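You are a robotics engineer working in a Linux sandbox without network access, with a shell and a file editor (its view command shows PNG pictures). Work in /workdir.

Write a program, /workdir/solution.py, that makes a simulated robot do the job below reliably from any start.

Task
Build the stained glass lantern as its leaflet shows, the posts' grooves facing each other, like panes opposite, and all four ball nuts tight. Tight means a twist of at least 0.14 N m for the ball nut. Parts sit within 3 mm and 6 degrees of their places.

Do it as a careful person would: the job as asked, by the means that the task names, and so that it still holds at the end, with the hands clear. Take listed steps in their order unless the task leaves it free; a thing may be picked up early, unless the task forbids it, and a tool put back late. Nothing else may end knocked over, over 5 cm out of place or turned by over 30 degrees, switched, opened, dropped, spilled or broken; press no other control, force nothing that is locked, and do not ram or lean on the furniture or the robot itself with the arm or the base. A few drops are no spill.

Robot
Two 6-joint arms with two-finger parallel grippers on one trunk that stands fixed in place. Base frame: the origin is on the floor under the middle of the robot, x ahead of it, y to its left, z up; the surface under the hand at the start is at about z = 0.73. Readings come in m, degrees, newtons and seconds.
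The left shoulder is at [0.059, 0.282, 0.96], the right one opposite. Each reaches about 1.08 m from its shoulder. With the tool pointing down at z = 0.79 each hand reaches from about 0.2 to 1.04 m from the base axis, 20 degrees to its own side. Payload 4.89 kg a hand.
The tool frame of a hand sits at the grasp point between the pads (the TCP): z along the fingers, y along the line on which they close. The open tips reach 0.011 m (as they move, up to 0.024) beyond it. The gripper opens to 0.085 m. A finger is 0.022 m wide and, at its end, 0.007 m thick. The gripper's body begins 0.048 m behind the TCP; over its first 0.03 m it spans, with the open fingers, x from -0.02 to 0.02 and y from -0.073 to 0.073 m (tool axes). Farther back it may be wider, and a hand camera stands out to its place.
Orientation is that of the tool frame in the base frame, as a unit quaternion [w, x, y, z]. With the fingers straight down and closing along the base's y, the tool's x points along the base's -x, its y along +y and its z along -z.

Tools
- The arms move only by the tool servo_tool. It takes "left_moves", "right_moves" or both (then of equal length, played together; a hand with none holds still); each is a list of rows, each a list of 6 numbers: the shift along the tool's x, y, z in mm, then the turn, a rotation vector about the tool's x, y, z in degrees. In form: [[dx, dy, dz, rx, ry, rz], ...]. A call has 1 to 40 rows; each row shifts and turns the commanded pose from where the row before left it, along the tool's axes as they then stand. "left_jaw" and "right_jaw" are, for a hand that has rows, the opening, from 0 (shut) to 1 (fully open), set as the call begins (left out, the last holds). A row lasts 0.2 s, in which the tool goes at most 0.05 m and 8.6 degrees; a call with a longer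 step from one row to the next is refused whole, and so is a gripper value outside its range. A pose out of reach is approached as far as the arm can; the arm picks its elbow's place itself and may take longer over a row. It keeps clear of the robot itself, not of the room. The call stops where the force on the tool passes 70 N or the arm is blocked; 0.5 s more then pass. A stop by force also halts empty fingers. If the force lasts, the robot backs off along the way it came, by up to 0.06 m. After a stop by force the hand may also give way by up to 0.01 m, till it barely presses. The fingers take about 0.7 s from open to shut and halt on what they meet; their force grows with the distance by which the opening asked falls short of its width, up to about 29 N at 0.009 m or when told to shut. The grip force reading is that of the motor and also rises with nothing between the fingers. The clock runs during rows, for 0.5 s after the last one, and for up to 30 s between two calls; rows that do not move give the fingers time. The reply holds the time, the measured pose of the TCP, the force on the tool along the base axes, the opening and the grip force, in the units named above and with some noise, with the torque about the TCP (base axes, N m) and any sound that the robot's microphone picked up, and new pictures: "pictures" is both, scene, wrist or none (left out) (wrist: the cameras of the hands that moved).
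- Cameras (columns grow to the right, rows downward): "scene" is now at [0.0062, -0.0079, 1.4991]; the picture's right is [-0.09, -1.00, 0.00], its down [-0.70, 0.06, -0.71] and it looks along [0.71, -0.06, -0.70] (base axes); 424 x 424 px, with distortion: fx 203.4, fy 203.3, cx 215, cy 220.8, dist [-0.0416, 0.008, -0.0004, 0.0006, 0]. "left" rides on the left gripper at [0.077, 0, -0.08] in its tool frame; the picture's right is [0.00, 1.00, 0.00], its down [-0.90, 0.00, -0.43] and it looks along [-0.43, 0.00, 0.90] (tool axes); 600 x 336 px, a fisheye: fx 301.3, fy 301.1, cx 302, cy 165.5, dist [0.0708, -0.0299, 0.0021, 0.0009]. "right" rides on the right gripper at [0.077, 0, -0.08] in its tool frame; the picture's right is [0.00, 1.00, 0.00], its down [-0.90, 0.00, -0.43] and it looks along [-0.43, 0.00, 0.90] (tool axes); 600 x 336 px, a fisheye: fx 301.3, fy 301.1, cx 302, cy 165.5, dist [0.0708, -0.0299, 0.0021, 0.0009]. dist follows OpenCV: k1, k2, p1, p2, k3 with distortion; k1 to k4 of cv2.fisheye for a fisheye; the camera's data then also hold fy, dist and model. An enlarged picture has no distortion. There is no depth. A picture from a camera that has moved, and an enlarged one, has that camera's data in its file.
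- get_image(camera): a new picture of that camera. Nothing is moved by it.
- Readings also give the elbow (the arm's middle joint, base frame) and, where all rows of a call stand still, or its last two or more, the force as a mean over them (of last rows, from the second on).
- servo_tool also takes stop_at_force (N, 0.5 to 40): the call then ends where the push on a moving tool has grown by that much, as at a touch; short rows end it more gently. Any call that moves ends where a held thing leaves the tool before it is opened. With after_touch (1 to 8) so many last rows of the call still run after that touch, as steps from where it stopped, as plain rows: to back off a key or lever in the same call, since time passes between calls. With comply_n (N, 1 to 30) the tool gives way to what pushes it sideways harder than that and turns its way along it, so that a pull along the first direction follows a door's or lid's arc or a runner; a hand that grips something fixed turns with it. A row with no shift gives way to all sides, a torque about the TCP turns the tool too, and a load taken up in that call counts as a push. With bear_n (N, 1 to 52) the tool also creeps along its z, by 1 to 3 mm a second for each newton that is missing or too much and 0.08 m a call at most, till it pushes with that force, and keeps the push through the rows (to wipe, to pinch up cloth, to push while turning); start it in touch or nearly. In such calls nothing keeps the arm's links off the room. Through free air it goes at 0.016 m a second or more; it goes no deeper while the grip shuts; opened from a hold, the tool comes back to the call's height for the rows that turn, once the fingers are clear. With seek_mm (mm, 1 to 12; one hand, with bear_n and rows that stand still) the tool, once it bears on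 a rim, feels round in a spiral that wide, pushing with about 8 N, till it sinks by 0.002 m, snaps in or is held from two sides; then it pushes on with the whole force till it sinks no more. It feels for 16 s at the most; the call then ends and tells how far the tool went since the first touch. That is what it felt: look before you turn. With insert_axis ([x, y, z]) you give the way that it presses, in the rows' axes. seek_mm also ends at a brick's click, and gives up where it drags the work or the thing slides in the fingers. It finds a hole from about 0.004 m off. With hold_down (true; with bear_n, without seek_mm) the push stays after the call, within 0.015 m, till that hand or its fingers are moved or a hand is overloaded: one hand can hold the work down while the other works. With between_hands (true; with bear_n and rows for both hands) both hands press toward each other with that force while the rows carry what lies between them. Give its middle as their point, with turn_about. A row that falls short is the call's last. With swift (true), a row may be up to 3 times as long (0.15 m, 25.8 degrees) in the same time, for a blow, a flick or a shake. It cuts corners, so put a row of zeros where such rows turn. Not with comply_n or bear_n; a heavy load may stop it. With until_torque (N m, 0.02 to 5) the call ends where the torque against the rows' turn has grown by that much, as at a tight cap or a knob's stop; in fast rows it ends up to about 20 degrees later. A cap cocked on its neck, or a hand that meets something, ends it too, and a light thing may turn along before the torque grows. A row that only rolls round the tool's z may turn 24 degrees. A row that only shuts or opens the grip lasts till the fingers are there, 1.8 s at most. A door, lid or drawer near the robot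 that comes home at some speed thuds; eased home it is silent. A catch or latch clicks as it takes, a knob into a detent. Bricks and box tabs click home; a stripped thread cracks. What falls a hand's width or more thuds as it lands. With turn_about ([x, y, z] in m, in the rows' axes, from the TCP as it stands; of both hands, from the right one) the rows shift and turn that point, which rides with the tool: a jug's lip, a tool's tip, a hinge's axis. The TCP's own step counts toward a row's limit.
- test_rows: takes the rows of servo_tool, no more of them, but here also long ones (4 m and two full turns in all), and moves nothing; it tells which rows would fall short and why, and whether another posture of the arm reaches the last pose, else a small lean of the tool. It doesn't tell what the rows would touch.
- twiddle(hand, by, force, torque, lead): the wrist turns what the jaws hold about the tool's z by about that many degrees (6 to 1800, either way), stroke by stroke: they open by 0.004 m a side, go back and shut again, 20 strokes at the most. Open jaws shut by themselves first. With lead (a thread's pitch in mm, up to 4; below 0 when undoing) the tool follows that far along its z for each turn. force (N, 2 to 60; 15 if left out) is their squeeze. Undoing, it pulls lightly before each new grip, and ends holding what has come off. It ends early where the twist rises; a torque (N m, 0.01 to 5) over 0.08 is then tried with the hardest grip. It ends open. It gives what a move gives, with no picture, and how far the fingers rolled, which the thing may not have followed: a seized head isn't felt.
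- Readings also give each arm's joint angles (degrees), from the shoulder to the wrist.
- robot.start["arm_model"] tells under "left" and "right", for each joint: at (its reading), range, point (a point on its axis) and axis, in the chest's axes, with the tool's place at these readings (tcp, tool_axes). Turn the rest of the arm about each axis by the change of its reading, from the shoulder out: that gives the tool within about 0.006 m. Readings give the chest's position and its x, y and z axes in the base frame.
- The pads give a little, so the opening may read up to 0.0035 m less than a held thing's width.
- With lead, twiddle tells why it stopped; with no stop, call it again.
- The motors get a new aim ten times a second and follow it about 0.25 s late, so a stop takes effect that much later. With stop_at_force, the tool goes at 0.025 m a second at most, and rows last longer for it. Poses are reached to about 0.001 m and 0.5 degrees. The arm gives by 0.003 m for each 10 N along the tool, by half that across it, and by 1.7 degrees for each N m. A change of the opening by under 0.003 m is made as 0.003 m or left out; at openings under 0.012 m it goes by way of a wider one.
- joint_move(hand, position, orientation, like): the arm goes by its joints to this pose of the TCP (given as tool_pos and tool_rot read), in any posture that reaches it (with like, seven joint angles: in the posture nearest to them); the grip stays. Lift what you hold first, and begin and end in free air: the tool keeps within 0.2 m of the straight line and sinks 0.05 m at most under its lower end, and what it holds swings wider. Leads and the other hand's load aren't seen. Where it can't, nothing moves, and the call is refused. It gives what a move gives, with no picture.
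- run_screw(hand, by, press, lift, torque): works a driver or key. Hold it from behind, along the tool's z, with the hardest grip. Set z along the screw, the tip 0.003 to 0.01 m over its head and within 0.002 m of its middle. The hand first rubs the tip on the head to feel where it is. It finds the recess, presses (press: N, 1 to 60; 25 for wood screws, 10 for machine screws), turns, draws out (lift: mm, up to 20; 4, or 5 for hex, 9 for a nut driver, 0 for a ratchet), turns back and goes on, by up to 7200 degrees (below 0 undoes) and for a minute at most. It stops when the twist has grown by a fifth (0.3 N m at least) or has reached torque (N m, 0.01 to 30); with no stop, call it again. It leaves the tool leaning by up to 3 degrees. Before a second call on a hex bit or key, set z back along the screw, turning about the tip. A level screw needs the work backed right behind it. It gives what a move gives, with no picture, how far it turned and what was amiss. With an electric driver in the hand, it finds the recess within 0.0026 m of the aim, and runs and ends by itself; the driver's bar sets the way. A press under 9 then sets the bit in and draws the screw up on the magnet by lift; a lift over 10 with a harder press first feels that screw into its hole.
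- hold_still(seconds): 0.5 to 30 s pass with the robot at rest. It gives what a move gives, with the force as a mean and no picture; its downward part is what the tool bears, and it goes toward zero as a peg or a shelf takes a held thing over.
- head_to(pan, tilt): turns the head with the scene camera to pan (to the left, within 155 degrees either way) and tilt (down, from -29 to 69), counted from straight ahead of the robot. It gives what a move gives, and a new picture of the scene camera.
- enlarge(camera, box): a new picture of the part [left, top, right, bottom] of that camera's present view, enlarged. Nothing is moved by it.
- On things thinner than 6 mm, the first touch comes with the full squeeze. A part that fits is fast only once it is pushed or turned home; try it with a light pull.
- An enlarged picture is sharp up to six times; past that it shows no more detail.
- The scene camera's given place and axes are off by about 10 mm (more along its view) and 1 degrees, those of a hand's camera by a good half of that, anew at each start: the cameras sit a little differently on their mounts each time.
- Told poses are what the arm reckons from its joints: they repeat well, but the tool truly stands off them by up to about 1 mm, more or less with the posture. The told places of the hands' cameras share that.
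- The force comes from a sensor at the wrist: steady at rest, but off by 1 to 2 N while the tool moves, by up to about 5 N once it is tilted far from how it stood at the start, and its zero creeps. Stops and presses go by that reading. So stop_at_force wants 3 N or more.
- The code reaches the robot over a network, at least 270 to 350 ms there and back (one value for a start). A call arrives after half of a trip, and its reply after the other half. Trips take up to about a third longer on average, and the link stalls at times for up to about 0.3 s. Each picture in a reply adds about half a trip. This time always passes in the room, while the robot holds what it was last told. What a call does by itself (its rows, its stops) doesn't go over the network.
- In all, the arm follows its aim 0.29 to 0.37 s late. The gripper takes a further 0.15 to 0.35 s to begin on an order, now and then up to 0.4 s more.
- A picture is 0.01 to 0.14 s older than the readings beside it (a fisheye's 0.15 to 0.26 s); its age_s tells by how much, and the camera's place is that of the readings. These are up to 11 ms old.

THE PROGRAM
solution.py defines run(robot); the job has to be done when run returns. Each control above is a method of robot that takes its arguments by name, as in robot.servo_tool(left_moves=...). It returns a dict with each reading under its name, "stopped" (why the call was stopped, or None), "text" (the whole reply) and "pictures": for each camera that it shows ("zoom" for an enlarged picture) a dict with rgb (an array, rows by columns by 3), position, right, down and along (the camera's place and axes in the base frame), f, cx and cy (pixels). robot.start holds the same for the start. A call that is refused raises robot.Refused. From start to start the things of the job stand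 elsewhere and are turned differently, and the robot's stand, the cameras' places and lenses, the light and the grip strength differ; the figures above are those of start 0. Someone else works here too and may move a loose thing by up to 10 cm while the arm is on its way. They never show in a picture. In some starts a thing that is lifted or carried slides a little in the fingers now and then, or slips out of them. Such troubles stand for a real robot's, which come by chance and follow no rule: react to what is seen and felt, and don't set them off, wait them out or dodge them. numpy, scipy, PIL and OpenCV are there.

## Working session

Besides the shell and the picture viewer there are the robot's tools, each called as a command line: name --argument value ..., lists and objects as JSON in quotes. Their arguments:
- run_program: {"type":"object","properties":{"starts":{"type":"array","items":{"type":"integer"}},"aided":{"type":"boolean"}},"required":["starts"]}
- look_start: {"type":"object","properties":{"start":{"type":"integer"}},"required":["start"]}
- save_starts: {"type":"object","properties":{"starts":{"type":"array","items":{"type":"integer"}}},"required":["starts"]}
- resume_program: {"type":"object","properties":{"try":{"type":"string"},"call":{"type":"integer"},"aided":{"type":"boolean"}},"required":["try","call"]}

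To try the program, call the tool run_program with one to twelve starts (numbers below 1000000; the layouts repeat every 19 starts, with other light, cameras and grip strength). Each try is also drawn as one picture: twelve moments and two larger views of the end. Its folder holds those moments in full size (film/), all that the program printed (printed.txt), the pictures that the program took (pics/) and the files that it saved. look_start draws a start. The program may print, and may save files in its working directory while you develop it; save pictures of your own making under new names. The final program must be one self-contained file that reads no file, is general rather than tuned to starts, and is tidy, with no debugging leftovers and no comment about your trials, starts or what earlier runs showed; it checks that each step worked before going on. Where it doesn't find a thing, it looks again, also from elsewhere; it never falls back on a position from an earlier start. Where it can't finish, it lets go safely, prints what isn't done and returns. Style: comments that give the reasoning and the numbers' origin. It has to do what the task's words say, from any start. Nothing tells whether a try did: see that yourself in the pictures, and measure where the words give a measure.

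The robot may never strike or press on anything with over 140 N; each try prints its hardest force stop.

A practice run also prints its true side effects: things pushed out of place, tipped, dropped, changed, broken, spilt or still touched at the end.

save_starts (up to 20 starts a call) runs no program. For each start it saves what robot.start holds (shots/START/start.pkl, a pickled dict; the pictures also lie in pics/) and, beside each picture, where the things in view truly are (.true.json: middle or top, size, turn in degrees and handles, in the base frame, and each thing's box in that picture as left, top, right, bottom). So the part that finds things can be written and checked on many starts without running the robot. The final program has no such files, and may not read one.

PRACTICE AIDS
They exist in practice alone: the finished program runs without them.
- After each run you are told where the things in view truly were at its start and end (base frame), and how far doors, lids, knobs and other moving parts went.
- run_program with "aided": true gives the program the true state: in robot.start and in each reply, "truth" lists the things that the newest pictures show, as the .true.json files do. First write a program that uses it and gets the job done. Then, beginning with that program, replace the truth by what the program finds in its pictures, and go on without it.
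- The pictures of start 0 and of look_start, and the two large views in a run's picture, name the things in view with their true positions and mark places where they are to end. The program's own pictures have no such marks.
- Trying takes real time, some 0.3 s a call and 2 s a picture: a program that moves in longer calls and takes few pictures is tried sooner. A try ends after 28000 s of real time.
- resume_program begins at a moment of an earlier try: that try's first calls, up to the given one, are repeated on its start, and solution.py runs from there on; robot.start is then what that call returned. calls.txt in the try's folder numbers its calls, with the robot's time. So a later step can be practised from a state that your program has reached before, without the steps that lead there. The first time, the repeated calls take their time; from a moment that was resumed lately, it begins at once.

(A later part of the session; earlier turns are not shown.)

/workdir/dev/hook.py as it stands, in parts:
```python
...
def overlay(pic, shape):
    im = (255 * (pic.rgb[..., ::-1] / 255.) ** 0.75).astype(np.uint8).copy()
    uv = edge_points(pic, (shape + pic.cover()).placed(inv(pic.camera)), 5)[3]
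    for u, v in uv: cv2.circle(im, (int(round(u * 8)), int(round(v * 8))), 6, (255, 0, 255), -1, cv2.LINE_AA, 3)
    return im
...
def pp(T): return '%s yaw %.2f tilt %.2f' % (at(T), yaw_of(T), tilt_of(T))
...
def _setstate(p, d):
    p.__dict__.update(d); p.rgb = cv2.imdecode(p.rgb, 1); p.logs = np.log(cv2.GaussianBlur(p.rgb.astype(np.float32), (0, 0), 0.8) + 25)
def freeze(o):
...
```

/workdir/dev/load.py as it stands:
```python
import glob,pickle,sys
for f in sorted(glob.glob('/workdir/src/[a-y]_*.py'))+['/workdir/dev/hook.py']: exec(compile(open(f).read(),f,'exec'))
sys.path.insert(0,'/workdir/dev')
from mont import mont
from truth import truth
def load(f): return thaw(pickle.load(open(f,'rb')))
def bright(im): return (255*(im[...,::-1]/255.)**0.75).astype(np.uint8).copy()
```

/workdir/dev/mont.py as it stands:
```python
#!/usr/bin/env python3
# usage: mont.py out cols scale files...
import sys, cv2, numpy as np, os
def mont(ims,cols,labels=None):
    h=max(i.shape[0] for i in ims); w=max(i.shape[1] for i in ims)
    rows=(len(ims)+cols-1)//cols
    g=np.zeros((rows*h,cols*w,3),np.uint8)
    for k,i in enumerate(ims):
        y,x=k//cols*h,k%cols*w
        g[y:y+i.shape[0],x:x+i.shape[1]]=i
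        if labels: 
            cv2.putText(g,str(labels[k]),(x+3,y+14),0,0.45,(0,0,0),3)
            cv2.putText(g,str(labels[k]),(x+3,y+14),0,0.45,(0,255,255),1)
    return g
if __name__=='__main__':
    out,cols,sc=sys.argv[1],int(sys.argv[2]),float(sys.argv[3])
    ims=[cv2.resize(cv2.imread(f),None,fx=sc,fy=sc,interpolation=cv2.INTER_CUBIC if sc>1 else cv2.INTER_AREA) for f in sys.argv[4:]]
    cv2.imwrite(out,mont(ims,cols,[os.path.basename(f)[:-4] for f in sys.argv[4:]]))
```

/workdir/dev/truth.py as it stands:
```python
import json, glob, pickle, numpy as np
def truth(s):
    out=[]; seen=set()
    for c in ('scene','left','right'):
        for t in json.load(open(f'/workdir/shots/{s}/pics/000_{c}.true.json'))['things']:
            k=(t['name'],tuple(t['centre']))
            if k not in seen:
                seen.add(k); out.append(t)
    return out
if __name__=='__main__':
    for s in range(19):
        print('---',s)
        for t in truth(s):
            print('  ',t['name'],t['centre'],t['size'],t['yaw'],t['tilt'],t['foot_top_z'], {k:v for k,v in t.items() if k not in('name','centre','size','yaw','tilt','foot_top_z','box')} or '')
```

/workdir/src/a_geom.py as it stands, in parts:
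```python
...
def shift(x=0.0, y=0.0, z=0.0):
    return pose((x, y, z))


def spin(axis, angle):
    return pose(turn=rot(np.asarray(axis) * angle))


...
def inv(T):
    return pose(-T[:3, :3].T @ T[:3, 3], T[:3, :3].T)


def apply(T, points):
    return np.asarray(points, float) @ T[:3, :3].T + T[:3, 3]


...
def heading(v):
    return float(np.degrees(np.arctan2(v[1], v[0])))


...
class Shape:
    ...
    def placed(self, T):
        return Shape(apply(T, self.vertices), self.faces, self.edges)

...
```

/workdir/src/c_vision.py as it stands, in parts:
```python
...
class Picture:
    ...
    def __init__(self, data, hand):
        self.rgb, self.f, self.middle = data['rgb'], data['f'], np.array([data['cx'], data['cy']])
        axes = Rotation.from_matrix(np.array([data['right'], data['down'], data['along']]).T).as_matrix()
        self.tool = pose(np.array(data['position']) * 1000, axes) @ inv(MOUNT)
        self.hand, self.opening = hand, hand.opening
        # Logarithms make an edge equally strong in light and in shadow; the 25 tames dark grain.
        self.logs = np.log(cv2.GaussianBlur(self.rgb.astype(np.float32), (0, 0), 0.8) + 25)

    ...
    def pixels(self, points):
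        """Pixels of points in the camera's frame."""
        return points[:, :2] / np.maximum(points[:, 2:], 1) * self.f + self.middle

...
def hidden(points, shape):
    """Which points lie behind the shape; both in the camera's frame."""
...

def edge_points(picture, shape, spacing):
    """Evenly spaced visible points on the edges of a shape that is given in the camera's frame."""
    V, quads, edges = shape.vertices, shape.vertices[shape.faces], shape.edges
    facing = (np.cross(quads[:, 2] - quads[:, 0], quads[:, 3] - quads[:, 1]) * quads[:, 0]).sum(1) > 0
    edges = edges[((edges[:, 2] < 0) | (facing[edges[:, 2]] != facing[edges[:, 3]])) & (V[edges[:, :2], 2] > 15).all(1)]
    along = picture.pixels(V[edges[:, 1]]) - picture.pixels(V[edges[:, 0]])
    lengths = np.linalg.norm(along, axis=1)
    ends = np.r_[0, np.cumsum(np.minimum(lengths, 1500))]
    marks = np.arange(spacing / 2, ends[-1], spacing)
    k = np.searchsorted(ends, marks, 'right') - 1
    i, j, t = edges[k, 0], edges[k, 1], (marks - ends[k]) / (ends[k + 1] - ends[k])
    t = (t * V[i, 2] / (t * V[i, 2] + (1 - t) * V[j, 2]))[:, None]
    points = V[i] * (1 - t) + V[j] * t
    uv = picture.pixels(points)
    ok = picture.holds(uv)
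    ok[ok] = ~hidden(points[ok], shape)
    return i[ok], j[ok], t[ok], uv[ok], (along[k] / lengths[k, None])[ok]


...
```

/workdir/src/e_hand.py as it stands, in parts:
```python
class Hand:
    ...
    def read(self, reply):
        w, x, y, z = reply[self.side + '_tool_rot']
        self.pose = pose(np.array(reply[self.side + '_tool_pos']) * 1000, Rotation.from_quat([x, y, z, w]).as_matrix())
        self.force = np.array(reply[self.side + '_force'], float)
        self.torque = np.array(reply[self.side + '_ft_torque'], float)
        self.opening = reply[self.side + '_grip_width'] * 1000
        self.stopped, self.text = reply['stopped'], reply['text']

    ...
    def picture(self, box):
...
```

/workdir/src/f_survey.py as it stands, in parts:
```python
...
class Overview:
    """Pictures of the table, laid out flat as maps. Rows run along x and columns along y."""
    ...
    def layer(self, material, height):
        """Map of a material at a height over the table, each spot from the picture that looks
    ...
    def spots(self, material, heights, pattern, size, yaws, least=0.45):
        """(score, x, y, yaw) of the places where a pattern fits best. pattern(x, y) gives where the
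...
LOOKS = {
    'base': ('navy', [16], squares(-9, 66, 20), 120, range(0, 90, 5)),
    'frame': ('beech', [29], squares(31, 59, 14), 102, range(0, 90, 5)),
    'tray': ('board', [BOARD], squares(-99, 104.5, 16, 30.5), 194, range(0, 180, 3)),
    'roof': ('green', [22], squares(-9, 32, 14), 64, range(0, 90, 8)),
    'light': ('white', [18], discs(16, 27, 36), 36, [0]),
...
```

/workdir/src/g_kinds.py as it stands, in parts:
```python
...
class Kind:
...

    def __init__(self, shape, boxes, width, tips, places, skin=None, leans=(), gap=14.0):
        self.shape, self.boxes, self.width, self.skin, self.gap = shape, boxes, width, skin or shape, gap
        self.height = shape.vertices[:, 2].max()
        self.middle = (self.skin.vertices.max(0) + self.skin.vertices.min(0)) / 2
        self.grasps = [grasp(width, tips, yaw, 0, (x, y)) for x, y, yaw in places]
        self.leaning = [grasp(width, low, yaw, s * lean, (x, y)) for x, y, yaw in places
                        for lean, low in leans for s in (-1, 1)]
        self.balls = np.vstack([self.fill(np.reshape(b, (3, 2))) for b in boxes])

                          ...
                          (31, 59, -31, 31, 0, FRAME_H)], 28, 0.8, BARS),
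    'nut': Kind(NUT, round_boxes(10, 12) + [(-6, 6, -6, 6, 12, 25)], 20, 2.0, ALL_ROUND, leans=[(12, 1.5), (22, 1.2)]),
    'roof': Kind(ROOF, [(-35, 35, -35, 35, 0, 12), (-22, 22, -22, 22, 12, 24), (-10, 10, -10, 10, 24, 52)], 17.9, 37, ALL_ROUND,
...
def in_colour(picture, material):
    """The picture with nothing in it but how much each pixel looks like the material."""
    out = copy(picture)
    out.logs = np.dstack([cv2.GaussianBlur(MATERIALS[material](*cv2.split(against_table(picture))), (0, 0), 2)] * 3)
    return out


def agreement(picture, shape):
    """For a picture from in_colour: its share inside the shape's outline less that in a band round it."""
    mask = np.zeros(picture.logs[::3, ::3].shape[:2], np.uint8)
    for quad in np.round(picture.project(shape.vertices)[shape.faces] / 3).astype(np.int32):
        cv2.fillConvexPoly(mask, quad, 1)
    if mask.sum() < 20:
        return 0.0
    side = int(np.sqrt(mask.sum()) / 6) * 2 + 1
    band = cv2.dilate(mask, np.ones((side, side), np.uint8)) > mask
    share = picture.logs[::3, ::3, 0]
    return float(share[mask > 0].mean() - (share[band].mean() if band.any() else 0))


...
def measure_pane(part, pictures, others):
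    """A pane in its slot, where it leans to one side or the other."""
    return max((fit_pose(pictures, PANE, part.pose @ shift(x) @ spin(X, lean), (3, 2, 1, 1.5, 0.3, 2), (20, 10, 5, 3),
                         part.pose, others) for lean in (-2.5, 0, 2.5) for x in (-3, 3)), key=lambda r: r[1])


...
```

```bash
cd /workdir; cat $(ls -d runs/*/ | tail -1)log.txt
```

```text
calib [ 4.01 -2.84 -4.77  0.08 -0.22  0.15  1.58  3.46  1.39 -0.09  0.09 -1.02] [0.87 0.89 0.87 0.9  0.89 0.88]
calib [-3.89  2.11 -8.35  0.1   0.28  0.16  1.87 -0.17 -0.43  0.04 -0.19  0.1 ] [0.9  0.92 0.83 0.91 0.88 0.9 ]
base [569.4  -40.04 730.96] yaw 79.08 tilt 0.11
dish [ 574.   -444.    736.35] yaw 0.00 tilt 0.00
light [ 606.  -370.   733.5] yaw 0.00 tilt 0.00
post 1 [491.6  135.23 740.  ] yaw -18.00 tilt 0.00
post 2 [505.2  177.08 740.  ] yaw -18.00 tilt 0.00
post 3 [518.8  218.92 740.  ] yaw -18.00 tilt 0.00
post 4 [532.4  260.77 740.  ] yaw -18.00 tilt 0.00
pane 1 [615.24  95.06 740.  ] yaw -18.00 tilt 0.00
pane 2 [628.84 136.9  740.  ] yaw -18.00 tilt 0.00
pane 3 [642.44 178.75 740.  ] yaw -18.00 tilt 0.00
pane 4 [656.03 220.6  740.  ] yaw -18.00 tilt 0.00
frame [ 634. -206.  755.] yaw 0.00 tilt 0.00
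nut 1 [428.  -26.  730.5] yaw 0.00 tilt 0.00
nut 2 [ 680.  -314.   730.5] yaw 0.00 tilt 0.00
nut 3 [ 718.  -318.   730.5] yaw 0.00 tilt 0.00
nut 4 [ 724.  -122.   730.5] yaw 0.00 tilt 0.00
roof [ 426.   -344.    731.65] yaw 80.00 tilt 0.00
{'walls': [(array([1498.,    0., 1000.]), array([ 502.5, 1500. , 1000. ]))], 'leaflet 0': [(array([888., -84., 770.]), array([126.5 , 212.28,  40.  ]))], 'leaflet 1': [], 'rack': [(array([599., 170., 735.]), array([124.,  97.,   5.]))], 'other kit': [(array([700., 618., 810.]), array([500.  , 282.27,  80.  ]))], 'tray': [(array([ 520., -234.,  735.]), array([135. , 104.5,   5. ]))]}
measure dish [ 573.93 -445.1   731.01] yaw -1.16 tilt 0.19 q 0.85 moved [-0.07 -1.1  -5.34] 0.4s
dish None
measure light [ 605.5  -363.54  737.79] yaw 2.85 tilt 17.92 q 0.95 moved [-0.5   6.46  4.29] 0.2s
light None
measure frame [ 633.24 -206.62  752.49] yaw -0.12 tilt 0.14 q 0.96 moved [-0.76 -0.62 -2.51] 0.6s
frame None
measure roof [ 429.   -343.76  738.63] yaw 78.89 tilt 13.84 q 0.90 moved [3.   0.24 6.98] 0.4s
roof None
measure nut 1 [417.52 -22.56 743.14] yaw -171.86 tilt 112.84 q 0.61 moved [-10.48   3.44  12.64] 0.2s
nut 1 None
measure nut 2 [ 676.29 -322.33  757.26] yaw -2.41 tilt 122.15 q 0.56 moved [-3.71 -8.33 26.76] 0.2s
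nut 2 None
measure nut 3 [ 713.92 -329.25  751.98] yaw -4.93 tilt 110.77 q 0.50 moved [ -4.08 -11.25  21.48] 0.2s
nut 3 None
measure nut 4 [ 725.01 -123.16  726.96] yaw 1.93 tilt 15.72 q 0.57 moved [ 1.01 -1.16 -3.54] 0.2s
nut 4 None
measure post 1 [489.21 137.65 740.45] yaw 73.29 tilt 0.12 q 0.71 moved [-2.39  2.41  0.45] 0.2s
post 1 None
measure post 2 [501.66 179.47 740.83] yaw -106.62 tilt 0.07 q 0.80 moved [-3.54  2.39  0.83] 0.2s
post 2 None
measure post 3 [514.56 221.94 740.71] yaw 73.15 tilt 0.12 q 0.76 moved [-4.24  3.02  0.71] 0.2s
post 3 None
measure post 4 [526.81 264.12 740.68] yaw 163.14 tilt 0.06 q 0.73 moved [-5.58  3.35  0.68] 0.2s
post 4 None
measure pane 1 [613.66 100.19 740.14] yaw -16.67 tilt 1.89 q 0.79 moved [-1.59  5.13  0.14] 0.2s
pane 1 diamond
measure pane 2 [626.25 142.42 740.11] yaw -16.52 tilt 1.90 q 0.73 moved [-2.59  5.52  0.11] 0.2s
pane 2 diamond
measure pane 3 [639.56 183.11 740.62] yaw -16.42 tilt 0.51 q 0.48 moved [-2.88  4.36  0.62] 0.2s
```

```bash
cd /workdir; R=runs/011_start9; python3 dev/mont.py view/a.png 4 0.55 $R/ov/*nut* $R/ov/*pane3* $R/ov/*pane2*
```

```text
(no output)
```

View /workdir/view/a.png

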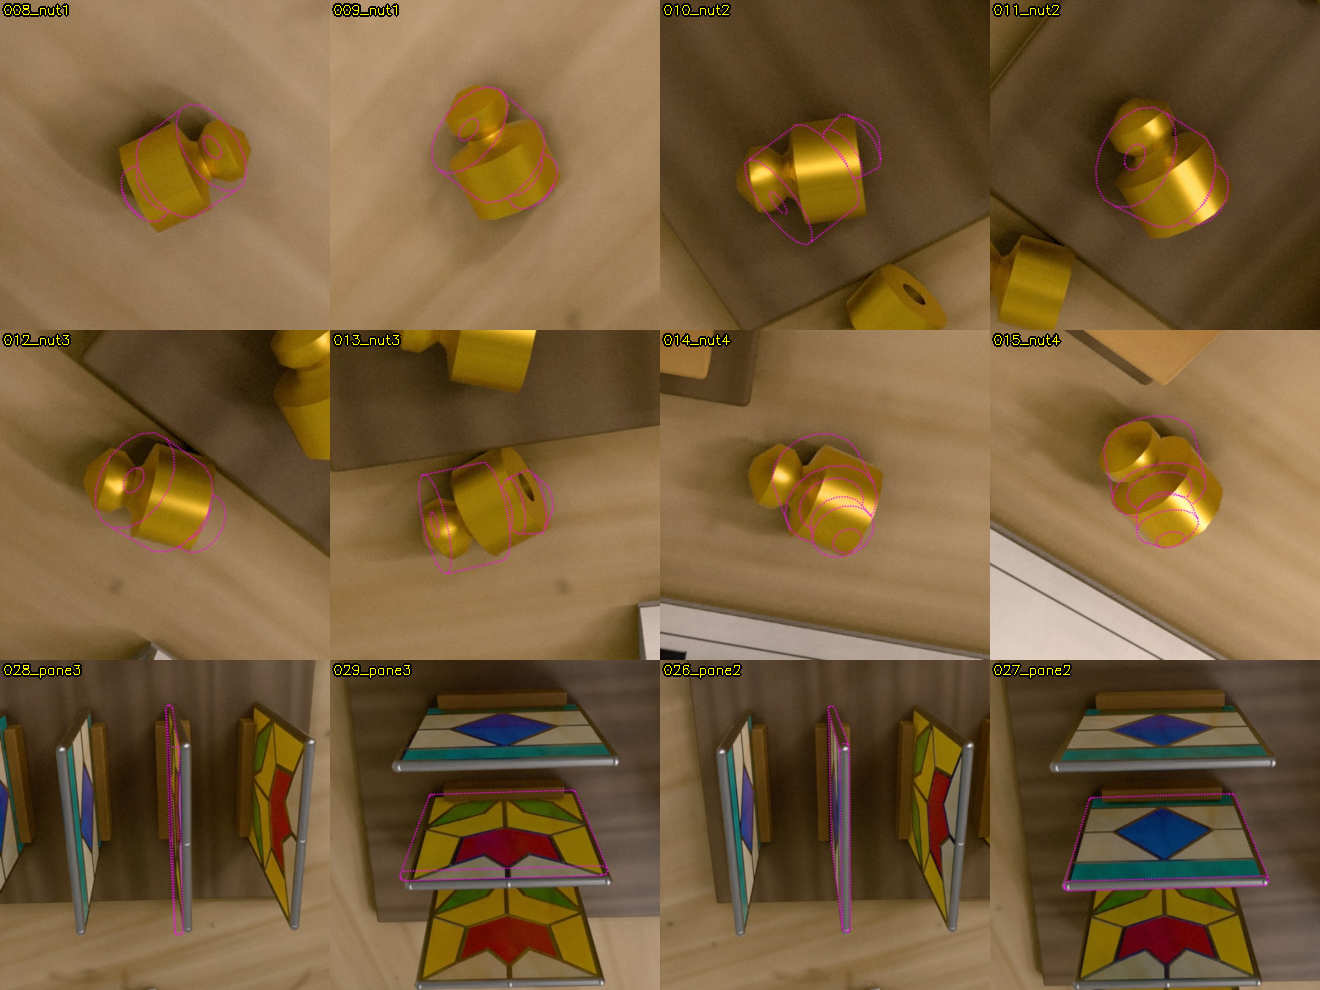

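```bash
cd /workdir; python3 - <<'EOF'
p='/workdir/src/c_vision.py'; s=open(p).read()
s=s.replace("        self.hand, self.opening = hand, hand.opening\n","        self.hand, self.opening = hand, hand.opening\n        self.plain = False      # a plain picture shows outlines only\n")
s=s.replace('''    ok[ok] = ~hidden(points[ok], shape)
''','''    if picture.plain:
        body = silhouette(picture, V, shape.faces[np.isin(shape.faces[:, 0], shape.edges[:, :2])])
        ok[ok] = cv2.erode(body, np.ones((3, 3), np.uint8))[tuple(np.round(uv[ok, ::-1].T / 2).astype(int))] == 0
    ok[ok] = ~hidden(points[ok], shape)
''')
s=s.replace('''def edge_points(''','''def silhouette(picture, vertices, faces):
    """What these faces, given in the camera's frame, cover of the picture, at half its size."""
    mask = np.zeros(picture.rgb[::2, ::2].shape[:2], np.uint8)
    for quad in np.round(np.clip(picture.pixels(vertices), -1e4, 1e4)[faces] * 4).astype(np.int32):
        cv2.fillConvexPoly(mask, quad, 1, shift=3)
    return mask


def edge_points(''')
open(p,'w').write(s)
p='/workdir/src/g_kinds.py'; s=open(p).read()
s=s.replace("    out = copy(picture)\n","    out = copy(picture)\n    out.plain = True\n")
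a=s.index("    mask = np.zeros(picture.logs[::3"); b=s.index("    if mask.sum() < 20")
s=s[:a]+"    mask = silhouette(picture, apply(inv(picture.camera), shape.vertices), shape.faces)\n"+s[b:]
s=s.replace("picture.logs[::3, ::3, 0]","picture.logs[::2, ::2, 0]")
s=s.replace("skin=None, leans=(), gap=14.0):","skin=None, leans=(), gap=14.0, middle=None):")
s=s.replace("        self.middle = (self.skin.vertices.max(0) + self.skin.vertices.min(0)) / 2\n","        self.middle = Z * (middle or (self.skin.vertices[:, 2].max() + self.skin.vertices[:, 2].min()) / 2)\n")
s=s.replace("leans=[(12, 1.5), (22, 1.2)]),","leans=[(12, 1.5), (22, 1.2)],\n                middle=8),")
s=s.replace("part.pose @ shift(x) @ spin(X, lean), (3, 2, 1, 1.5, 0.3, 2), (20, 10, 5, 3),\n                         part.pose, others) for lean in (-2.5, 0, 2.5) for x in (-3, 3)), key","part.pose @ shift(x, y) @ spin(X, lean), (3, 3, 1, 2, 0.3, 2), (20, 10, 5, 3),\n                         part.pose, others) for lean in (-2, 2) for x in (-3, 3) for y in (-5, 0, 5)), key")
open(p,'w').write(s)
EOF
cat > dev/m1.py <<'EOF'
exec(open('/workdir/dev/load.py').read())
ims=[]
for f in sys.argv[1:]:
    part,P,others=load(f); t=_time.time()
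    T,q={'post': measure_post, 'pane': measure_pane}.get(part.type, measure_small)(part,P,others)
    print(f.split('/')[1],part.name,pp(T),'axis %.1f'%heading(T[:3,2]),'q %.2f'%q,'%.1fs'%(_time.time()-t))
    ims+=[cv2.resize(overlay(p,part.kind.shape.placed(T))[100:500,100:500] if part.type=='nut' else overlay(p,part.kind.shape.placed(T)),(300,300),interpolation=cv2.INTER_AREA) for p in P]
cv2.imwrite('/workdir/view/a.png',mont(ims,4 if len(ims)<13 else 6))
EOF
python3 dev/m1.py runs/011_start9/data/*nut* runs/011_start9/data/*pane3*
cat > dev/v6.py <<'EOF'
exec(open('/workdir/dev/load.py').read())
P=load(sorted(glob.glob(sys.argv[1]+'/data/*scan*'))[0])[0]
v=Overview(P,(633,-207),300,2.0); im=cv2.imread('/workdir/view/a.png')
l=(v.layer('board',10)[0][::-1,::-1]*255).astype(np.uint8); im[-300:,-300:]=l[...,None]; l=(v.layer('bare',0)[0][::-1,::-1]*255).astype(np.uint8); im[-300:,-600:-300]=l[...,None]; cv2.imwrite('/workdir/view/a.png',im)
EOF
python3 dev/v6.py runs/011_start9
```

```text
011_start9 nut 1 [435.12 -27.41 739.98] yaw 65.98 tilt 90.06 axis 155.8 q 0.85 0.2sTraceback (most recent call last):
  File "/workdir/dev/m1.py", line 7, in <module>
    ims+=[cv2.resize(overlay(p,part.kind.shape.placed(T))[100:500,100:500] if part.type=='nut' else overlay(p,part.kind.shape.placed(T)),(300,300),interpolation=cv2.INTER_AREA) for p in P]
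                     ~~~~~~~^^^^^^^^^^^^^^^^^^^^^^^^^^^^^
  File "/workdir/dev/hook.py", line 11, in overlay
    uv = edge_points(pic, (shape + pic.cover()).placed(inv(pic.camera)), 5)[3]
         ~~~~~~~~~~~^^^^^^^^^^^^^^^^^^^^^^^^^^^^^^^^^^^^^^^^^^^^^^^^^^^^^^^
  File "/workdir/src/c_vision.py", line 71, in edge_points
    if picture.plain:
       ^^^^^^^^^^^^^
AttributeError: 'Picture' object has no attribute 'plain'
```

View /workdir/view/a.png

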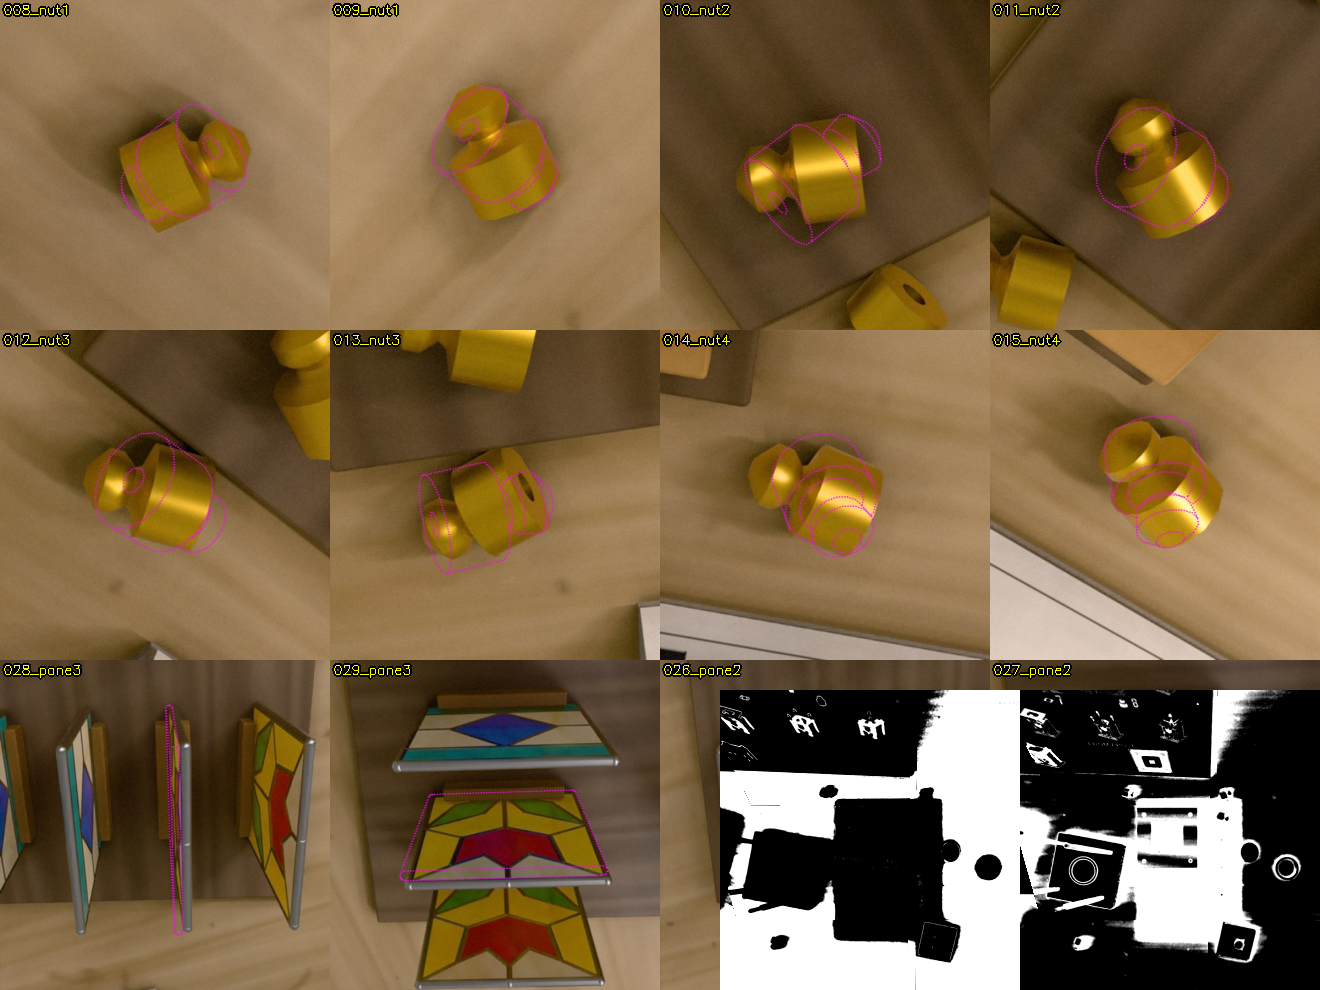

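```bash
cd /workdir; sed -i "s/    p.__dict__.update(d); p.rgb/    p.plain = False; p.__dict__.update(d); p.rgb/" dev/hook.py; python3 dev/m1.py runs/011_start9/data/*nut* runs/011_start9/data/*pane3*
cat > dev/v6.py <<'EOF'
exec(open('/workdir/dev/load.py').read())
P=load(sorted(glob.glob(sys.argv[1]+'/data/*scan*'))[0])[0]
v=Overview(P,(633,-207),300,2.0); print(v.spots(*LOOKS['tray'],least=.2))
P+=load(sorted(glob.glob(sys.argv[1]+'/data/*scan*'))[1])[0]
v=Overview(P,(633,-207),300,2.0); print(v.spots(*LOOKS['tray'],least=.2))
EOF
python3 dev/v6.py runs/011_start9
```

```text
011_start9 nut 1 [435.12 -27.41 739.98] yaw 65.98 tilt 90.06 axis 155.8 q 0.85 0.2s
011_start9 nut 2 [ 679.54 -305.58  750.55] yaw -21.78 tilt 89.95 axis -111.8 q 0.71 0.2s
011_start9 nut 3 [ 714.94 -310.9   740.82] yaw 22.02 tilt 90.23 axis -68.0 q 0.65 0.2s
011_start9 nut 4 [ 725.51 -113.69  740.28] yaw -16.11 tilt 91.68 axis -106.0 q 0.80 0.2s
011_start9 pane 3 [639.15 187.14 740.65] yaw -16.70 tilt 0.52 axis 53.6 q 0.79 0.3s
[(0.5769651532173157, np.float64(519.0), np.float64(-235.0), 78), (0.33576396107673645, np.float64(697.0), np.float64(-245.0), 78), (0.25104090571403503, np.float64(557.0), np.float64(21.0), 168)]
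[(0.5769665837287903, np.float64(519.0), np.float64(-235.0), 78), (0.3362787961959839, np.float64(697.0), np.float64(-243.0), 78)]
```

View /workdir/view/a.png

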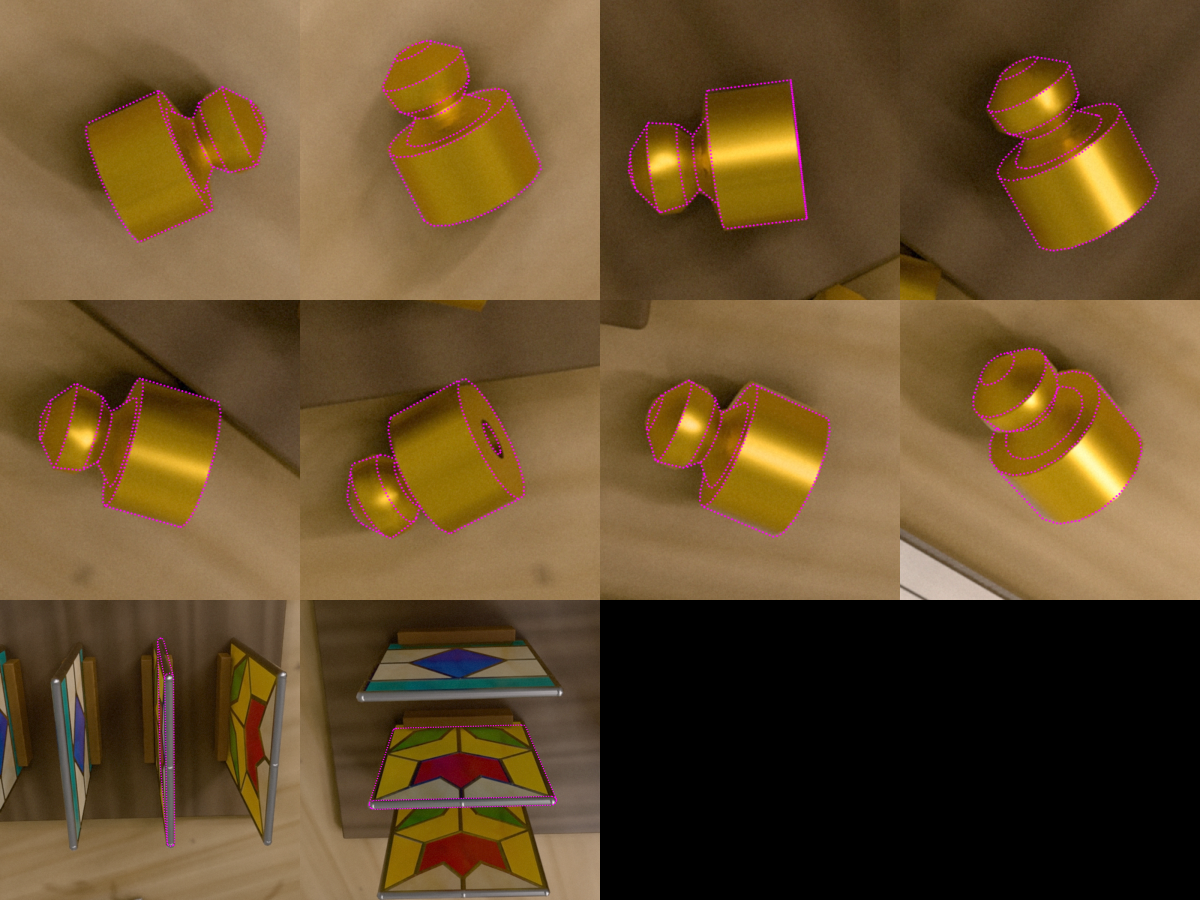

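```bash
cd /workdir; ls; wc -l src/*.py dev/*; cat src/a_geom.py src/b_parts.py
```

```text
dev
pics
runs
shots
solution.py
src
start0
view
  153 src/a_geom.py
  101 src/b_parts.py
  145 src/c_vision.py
  106 src/d_arm.py
  201 src/e_hand.py
  156 src/f_survey.py
  164 src/g_kinds.py
  192 src/h_scene.py
    3 dev/build.sh
   63 dev/fit0.py
   15 dev/grip.py
   65 dev/hook.py
   62 dev/lib0.py
    7 dev/load.py
    8 dev/m1.py
   29 dev/meas1.py
   49 dev/meas2.py
   30 dev/meas3.py
   12 dev/meas4.py
   18 dev/mont.py
   22 dev/room.py
    6 dev/showlog.py
   37 dev/t1.py
   21 dev/t2.py
   13 dev/t3.py
   13 dev/t4.py
   14 dev/truth.py
   12 dev/v1.py
   22 dev/v2.py
   38 dev/v3.py
   15 dev/v4.py
    9 dev/v5.py
    5 dev/v6.py
 1806 total
from copy import copy
from functools import lru_cache

import cv2
import numpy as np
from scipy.spatial.transform import Rotation

# ---------------------------------------------------------------- geometry
# Lengths are in mm and angles in degrees throughout. A pose is a 4 x 4 matrix.

X, Y, Z = np.eye(3)


def rot(vector):
    """Rotation matrix of a rotation vector."""
    return cv2.Rodrigues(np.radians(np.asarray(vector, float)))[0]


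def rotvec(matrix):
    return Rotation.from_matrix(matrix[:3, :3]).as_rotvec(degrees=True)


def pose(place=(0, 0, 0), turn=np.eye(3)):
    out = np.eye(4)
    out[:3, :3], out[:3, 3] = turn[:3, :3], place
    return out


def shift(x=0.0, y=0.0, z=0.0):
    return pose((x, y, z))


def spin(axis, angle):
    return pose(turn=rot(np.asarray(axis) * angle))


def flat(place, yaw=0.0):
    """Pose of a thing that stands level."""
    return pose(place, rot(Z * yaw))


def nudge(x):
    """Pose of three shifts and a rotation vector."""
    return pose(x[:3], rot(x[3:6]))


def inv(T):
    return pose(-T[:3, :3].T @ T[:3, 3], T[:3, :3].T)


def apply(T, points):
    return np.asarray(points, float) @ T[:3, :3].T + T[:3, 3]


def at(T):
    return T[:3, 3].copy()


def norm(v):
    return float(np.linalg.norm(v))


def unit(v):
    return np.asarray(v, float) / max(norm(v), 1e-9)


def heading(v):
    return float(np.degrees(np.arctan2(v[1], v[0])))


def yaw_of(T):
    return heading(T[:3, 0])


def tilt_of(T):
    return float(np.degrees(np.arccos(np.clip(T[2, 2], -1, 1))))


def wrap(angle, period=360.0):
    return (angle + period / 2) % period - period / 2


class Shape:
    """A surface of convex quads, and the edges by which a picture shows it.

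    An edge is (vertex, vertex, face, face). With faces -1 it is a crease and always shows;
    else it lies in a smooth surface and shows only where it forms the outline.
    """

    def __init__(self, vertices, faces, edges):
        self.vertices = np.asarray(vertices, float)
        self.faces = np.asarray(faces, int).reshape(-1, 4)
        self.edges = np.asarray(edges, int).reshape(-1, 4)

    def __add__(self, other):
        nv, nf = len(self.vertices), len(self.faces)
        edges = other.edges + [nv, nv, nf, nf]
        edges[other.edges < 0] = -1
        return Shape(np.vstack([self.vertices, other.vertices]),
                     np.vstack([self.faces, other.faces + nv]), np.vstack([self.edges, edges]))

    def placed(self, T):
        return Shape(apply(T, self.vertices), self.faces, self.edges)

    def blind(self):
        """The same surface, only to hide what lies behind it."""
        return Shape(self.vertices, self.faces, [])


NOTHING = Shape(np.zeros((0, 3)), [], [])


def join(shapes):
    shapes = list(shapes)
    return sum(shapes[1:], shapes[0])


def lathe(profile, sides=24, crease=30):
    """Turns (radius, z) points about z. With four sides it is square, the radius half a side."""
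    profile = np.asarray(profile, float)
    angles = (np.arange(sides) + 0.5) * 2 * np.pi / sides
    ring = np.c_[np.cos(angles), np.sin(angles)] * (np.sqrt(2) if sides == 4 else 1)
    vertices = [(*(r * d), z) for r, z in profile for d in ring]
    slope = [heading(d) for d in np.diff(profile, axis=0)]
    faces, edges = [], []
    for i, (r, _) in enumerate(profile):
        for k in range(sides):
            a, b = i * sides + k, i * sides + (k + 1) % sides
            last = i == len(profile) - 1
            if not last:
                faces.append((a, b, b + sides, a + sides))
                if abs(profile[i + 1, 1] - profile[i, 1]) > 0.01:
                    before = i * sides + (k - 1) % sides
                    edges.append((a, a + sides, -1, -1) if sides == 4 else (a, a + sides, a, before))
            if r > 0.01:
                sharp = i == 0 or last or abs(wrap(slope[i] - slope[i - 1])) > crease
                edges.append((a, b, -1, -1) if sharp else (a, b, a, a - sides))
    return Shape(vertices, faces, edges)


def prism(outline, z0, z1):
    """The walls over a closed outline."""
    n = len(outline)
    vertices = [(x, y, z) for z in (z0, z1) for x, y in outline]
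    pairs = [(k, (k + 1) % n) for k in range(n)]
    edges = [e for a, b in pairs for e in ((a, b, -1, -1), (a + n, b + n, -1, -1), (a, a + n, -1, -1))]
    return Shape(vertices, [(a, b, b + n, a + n) for a, b in pairs], edges)


def box(x0, x1, y0, y1, z0, z1):
    walls = prism([(x0, y0), (x1, y0), (x1, y1), (x0, y1)], z0, z1)
    return Shape(walls.vertices, np.vstack([walls.faces, [(0, 1, 2, 3), (4, 5, 6, 7)]]), walls.edges)


# ---------------------------------------------------------------- the kit
# The sizes were measured on the parts. Each part has its origin in the middle of its underside.

TABLE = 730.0           # as the task gives it; the cameras measure the last millimetres
BOARD = 10.0            # the two boards on which the kit is laid out
PITCH, ROWS = 44.0, 130.0       # on their board, posts and panes stand in two rows
PLATE = 20.0            # top of the base plate
ROD_AT, ROD_TOP = 45.1, 150.0
POST_H, PANE_H, PANE_W, PANE_T, FRAME_H = 110.0, 108.0, 77.0, 3.6, 8.0
FRAME_Z = PLATE + POST_H
NUT_Z = FRAME_Z + FRAME_H
ROOF_PLUG = 6.0
LEAFLET_LEAN = 0.15     # mm back for each mm up, at the least
CORNERS = [(1, 1), (-1, 1), (-1, -1), (1, -1)]

ROD = (lathe([(3.45, PLATE), (3.45, 127), (2.9, 130.5)], 4)
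       + lathe([(2.95, 130.5), (2.95, 148.5), (2.0, ROD_TOP), (0, ROD_TOP)], 12))
RODS = [ROD.placed(shift(ROD_AT * x, ROD_AT * y)) for x, y in CORNERS]
BASE = (lathe([(66, 0), (66, PLATE), (0, PLATE)], 4) + join(RODS)
        + lathe([(27.45, PLATE), (27.45, PLATE + 4.5), (23.55, PLATE + 4.5), (23.55, PLATE)]))
DISH = lathe([(0, 0), (23.1, 0), (23.1, 11.3), (20.05, 11.3), (20.05, 2.2), (0, 2.2)])
LIGHT = lathe([(0, 0), (19.1, 0), (19.1, 14.5), (0, 14.5)])
NUT = lathe([(2.6, 0), (10.05, 0), (10.05, 12.1), (7, 12.1), (3.9, 15), (5.8, 17), (6.55, 21.2),
             (3, 24.2), (0, 25)], 16, 25)
# A post has a square bore, and grooves in its faces toward +x and +y.
POST = (prism([(-10, -10), (10, -10), (10, -2.85), (5.55, -2.85), (5.55, 2.85), (10, 2.85), (10, 10),
               (2.85, 10), (2.85, 5.55), (-2.85, 5.55), (-2.85, 10), (-10, 10)], 0, POST_H)
        + lathe([(3.85, 0), (3.85, POST_H)], 4)
        + join(box(*r, 0, POST_H).blind() for r in [(-10, -3.9, -10, 10), (-3.9, 10, -10, -3.9), (3.9, 5.5, -3.9, 5.5),
                                                    (-3.9, 3.9, 3.9, 5.5), (2.9, 10, 2.9, 10)]))
FRAME = (lathe([(31, 0), (59, 0), (59, FRAME_H), (31, FRAME_H), (31, 0)], 4)
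         + join(lathe([(3.5, 0), (3.5, FRAME_H)], 12).placed(shift(ROD_AT * x, ROD_AT * y)) for x, y in CORNERS))
ROOF = (lathe([(30, 0), (30, ROOF_PLUG), (35.05, ROOF_PLUG), (35.05, 8.7), (0, 8.7)], 4)
        + lathe([(31, 8.7), (8, 32)], 4).blind() + lathe([(10.05, 32), (10.05, 34.1), (0, 34.1)], 4)
        + lathe([(0, 40.2), (8.95, 40.2), (8.95, 51.7), (0, 51.7)], 16))
TRAY = box(-135, 135, -104.5, 104.5, 0, BOARD)


def make_pane():
    """Glass in the x-z plane with a round lead along each of its four edges."""
    r = PANE_T / 2
    x, z = PANE_W / 2 - r, PANE_H - r

    def lead(length):
        return lathe([(0, -r), (0.7 * r, -0.7 * r), (r, 0), (r, length), (0.7 * r, length + 0.7 * r),
                      (0, length + r)], 8, 60)
    return (join(lead(z - r).placed(shift(s * x, 0, r)) for s in (-1, 1))
            + join(lead(2 * x).placed(shift(-x, 0, h) @ spin(Y, 90)) for h in (r, z))
            + box(-x, x, -0.8, 0.8, r, z).blind())


PANE = make_pane()


# ---------------------------------------------------------------- the gripper
# The told mount of a hand camera, in the tool frame. The true one is found at each start.
MOUNT = pose((77, 0, -80.2), rot(Y * -25.5) @ rot(Z * 90))
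PAD = 11.0              # half a finger's width


def tip_z(opening):
    """How far the finger tips reach beyond the TCP: they swing on links 57.5 mm long."""
    return np.sqrt(57.5 ** 2 - (opening / 2 - 5.7) ** 2) - 33.6


def pad_sides(opening):
    """The grey sides of the two pads, which face the camera."""
    t = tip_z(opening)
    sides = []
    for s in (-1, 1):
        near, far = s * (opening / 2 + 1.5), s * (opening / 2 + 6.6)
        corners = [(11.3, near, t - 37.6), (11.3, far, t - 37.6), (11.3, far, t - 3.8), (11.3, near, t - 3.8)]
        sides.append(Shape(corners, [(0, 1, 2, 3)], [(k, (k + 1) % 4, -1, -1) for k in range(4)]))
    return join(sides)


def finger_cover(opening):
    """What the fingers and their links hide from the camera."""
    t, half = tip_z(opening), opening / 2
    return join(box(-x, x, s * (half + near), s * (half + far), t - back, t - front).blind()
                for s in (-1, 1) for x, near, far, front, back in
                [(11.6, 0.2, 7.5, -0.3, 38), (8, 7, 19, 8, 38), (20, 0, 36, 37, 70), (20, -half, 40, 72, 90)])


@lru_cache(None)
def hand_balls(opening):
    """The gripper and its camera as balls (x, y, z, radius) in the tool frame; the last eight are its back part."""
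    t, half = tip_z(opening), opening / 2
    knuckle = np.array([55 + 0.083 * opening, -64 - 0.27 * opening])
    side = [(x, half + 3.5, t - 3.5 - 6 * k, 3.5) for x in (-7.5, -2.5, 2.5, 7.5) for k in range(6)]
    side += [(x, half + y, t - 0.5, 0.5) for x in (-10, 10) for y in (0.5, 6.5)]
    side += [(0, half + 9.5, t - 16, 7.5), (0, half + 11, t - 27, 8.5)]
    for x in (-9, 9):
        for k in np.linspace(0, 1, 4):
            side.append((x, *((1 - k) * np.array([half + 10, t - 45]) + k * np.array([15, -77])), 10.5))
            side.append((x, *((1 - k) * np.array([half + 23, t - 50]) + k * knuckle), 10.5))
    side = np.array(side + [(0, 26, -88, 22), (-38, 8, -102, 20)])
    back = [(0, 0, -85, 22), (55, 0, -107, 13)] + [(83, y, -93, 20) for y in (-14, 0, 14)]
    return np.vstack([side, side * [1, -1, 1, 1], back, [(0, 0, z, 41) for z in (-125, -160, -195)]])
```

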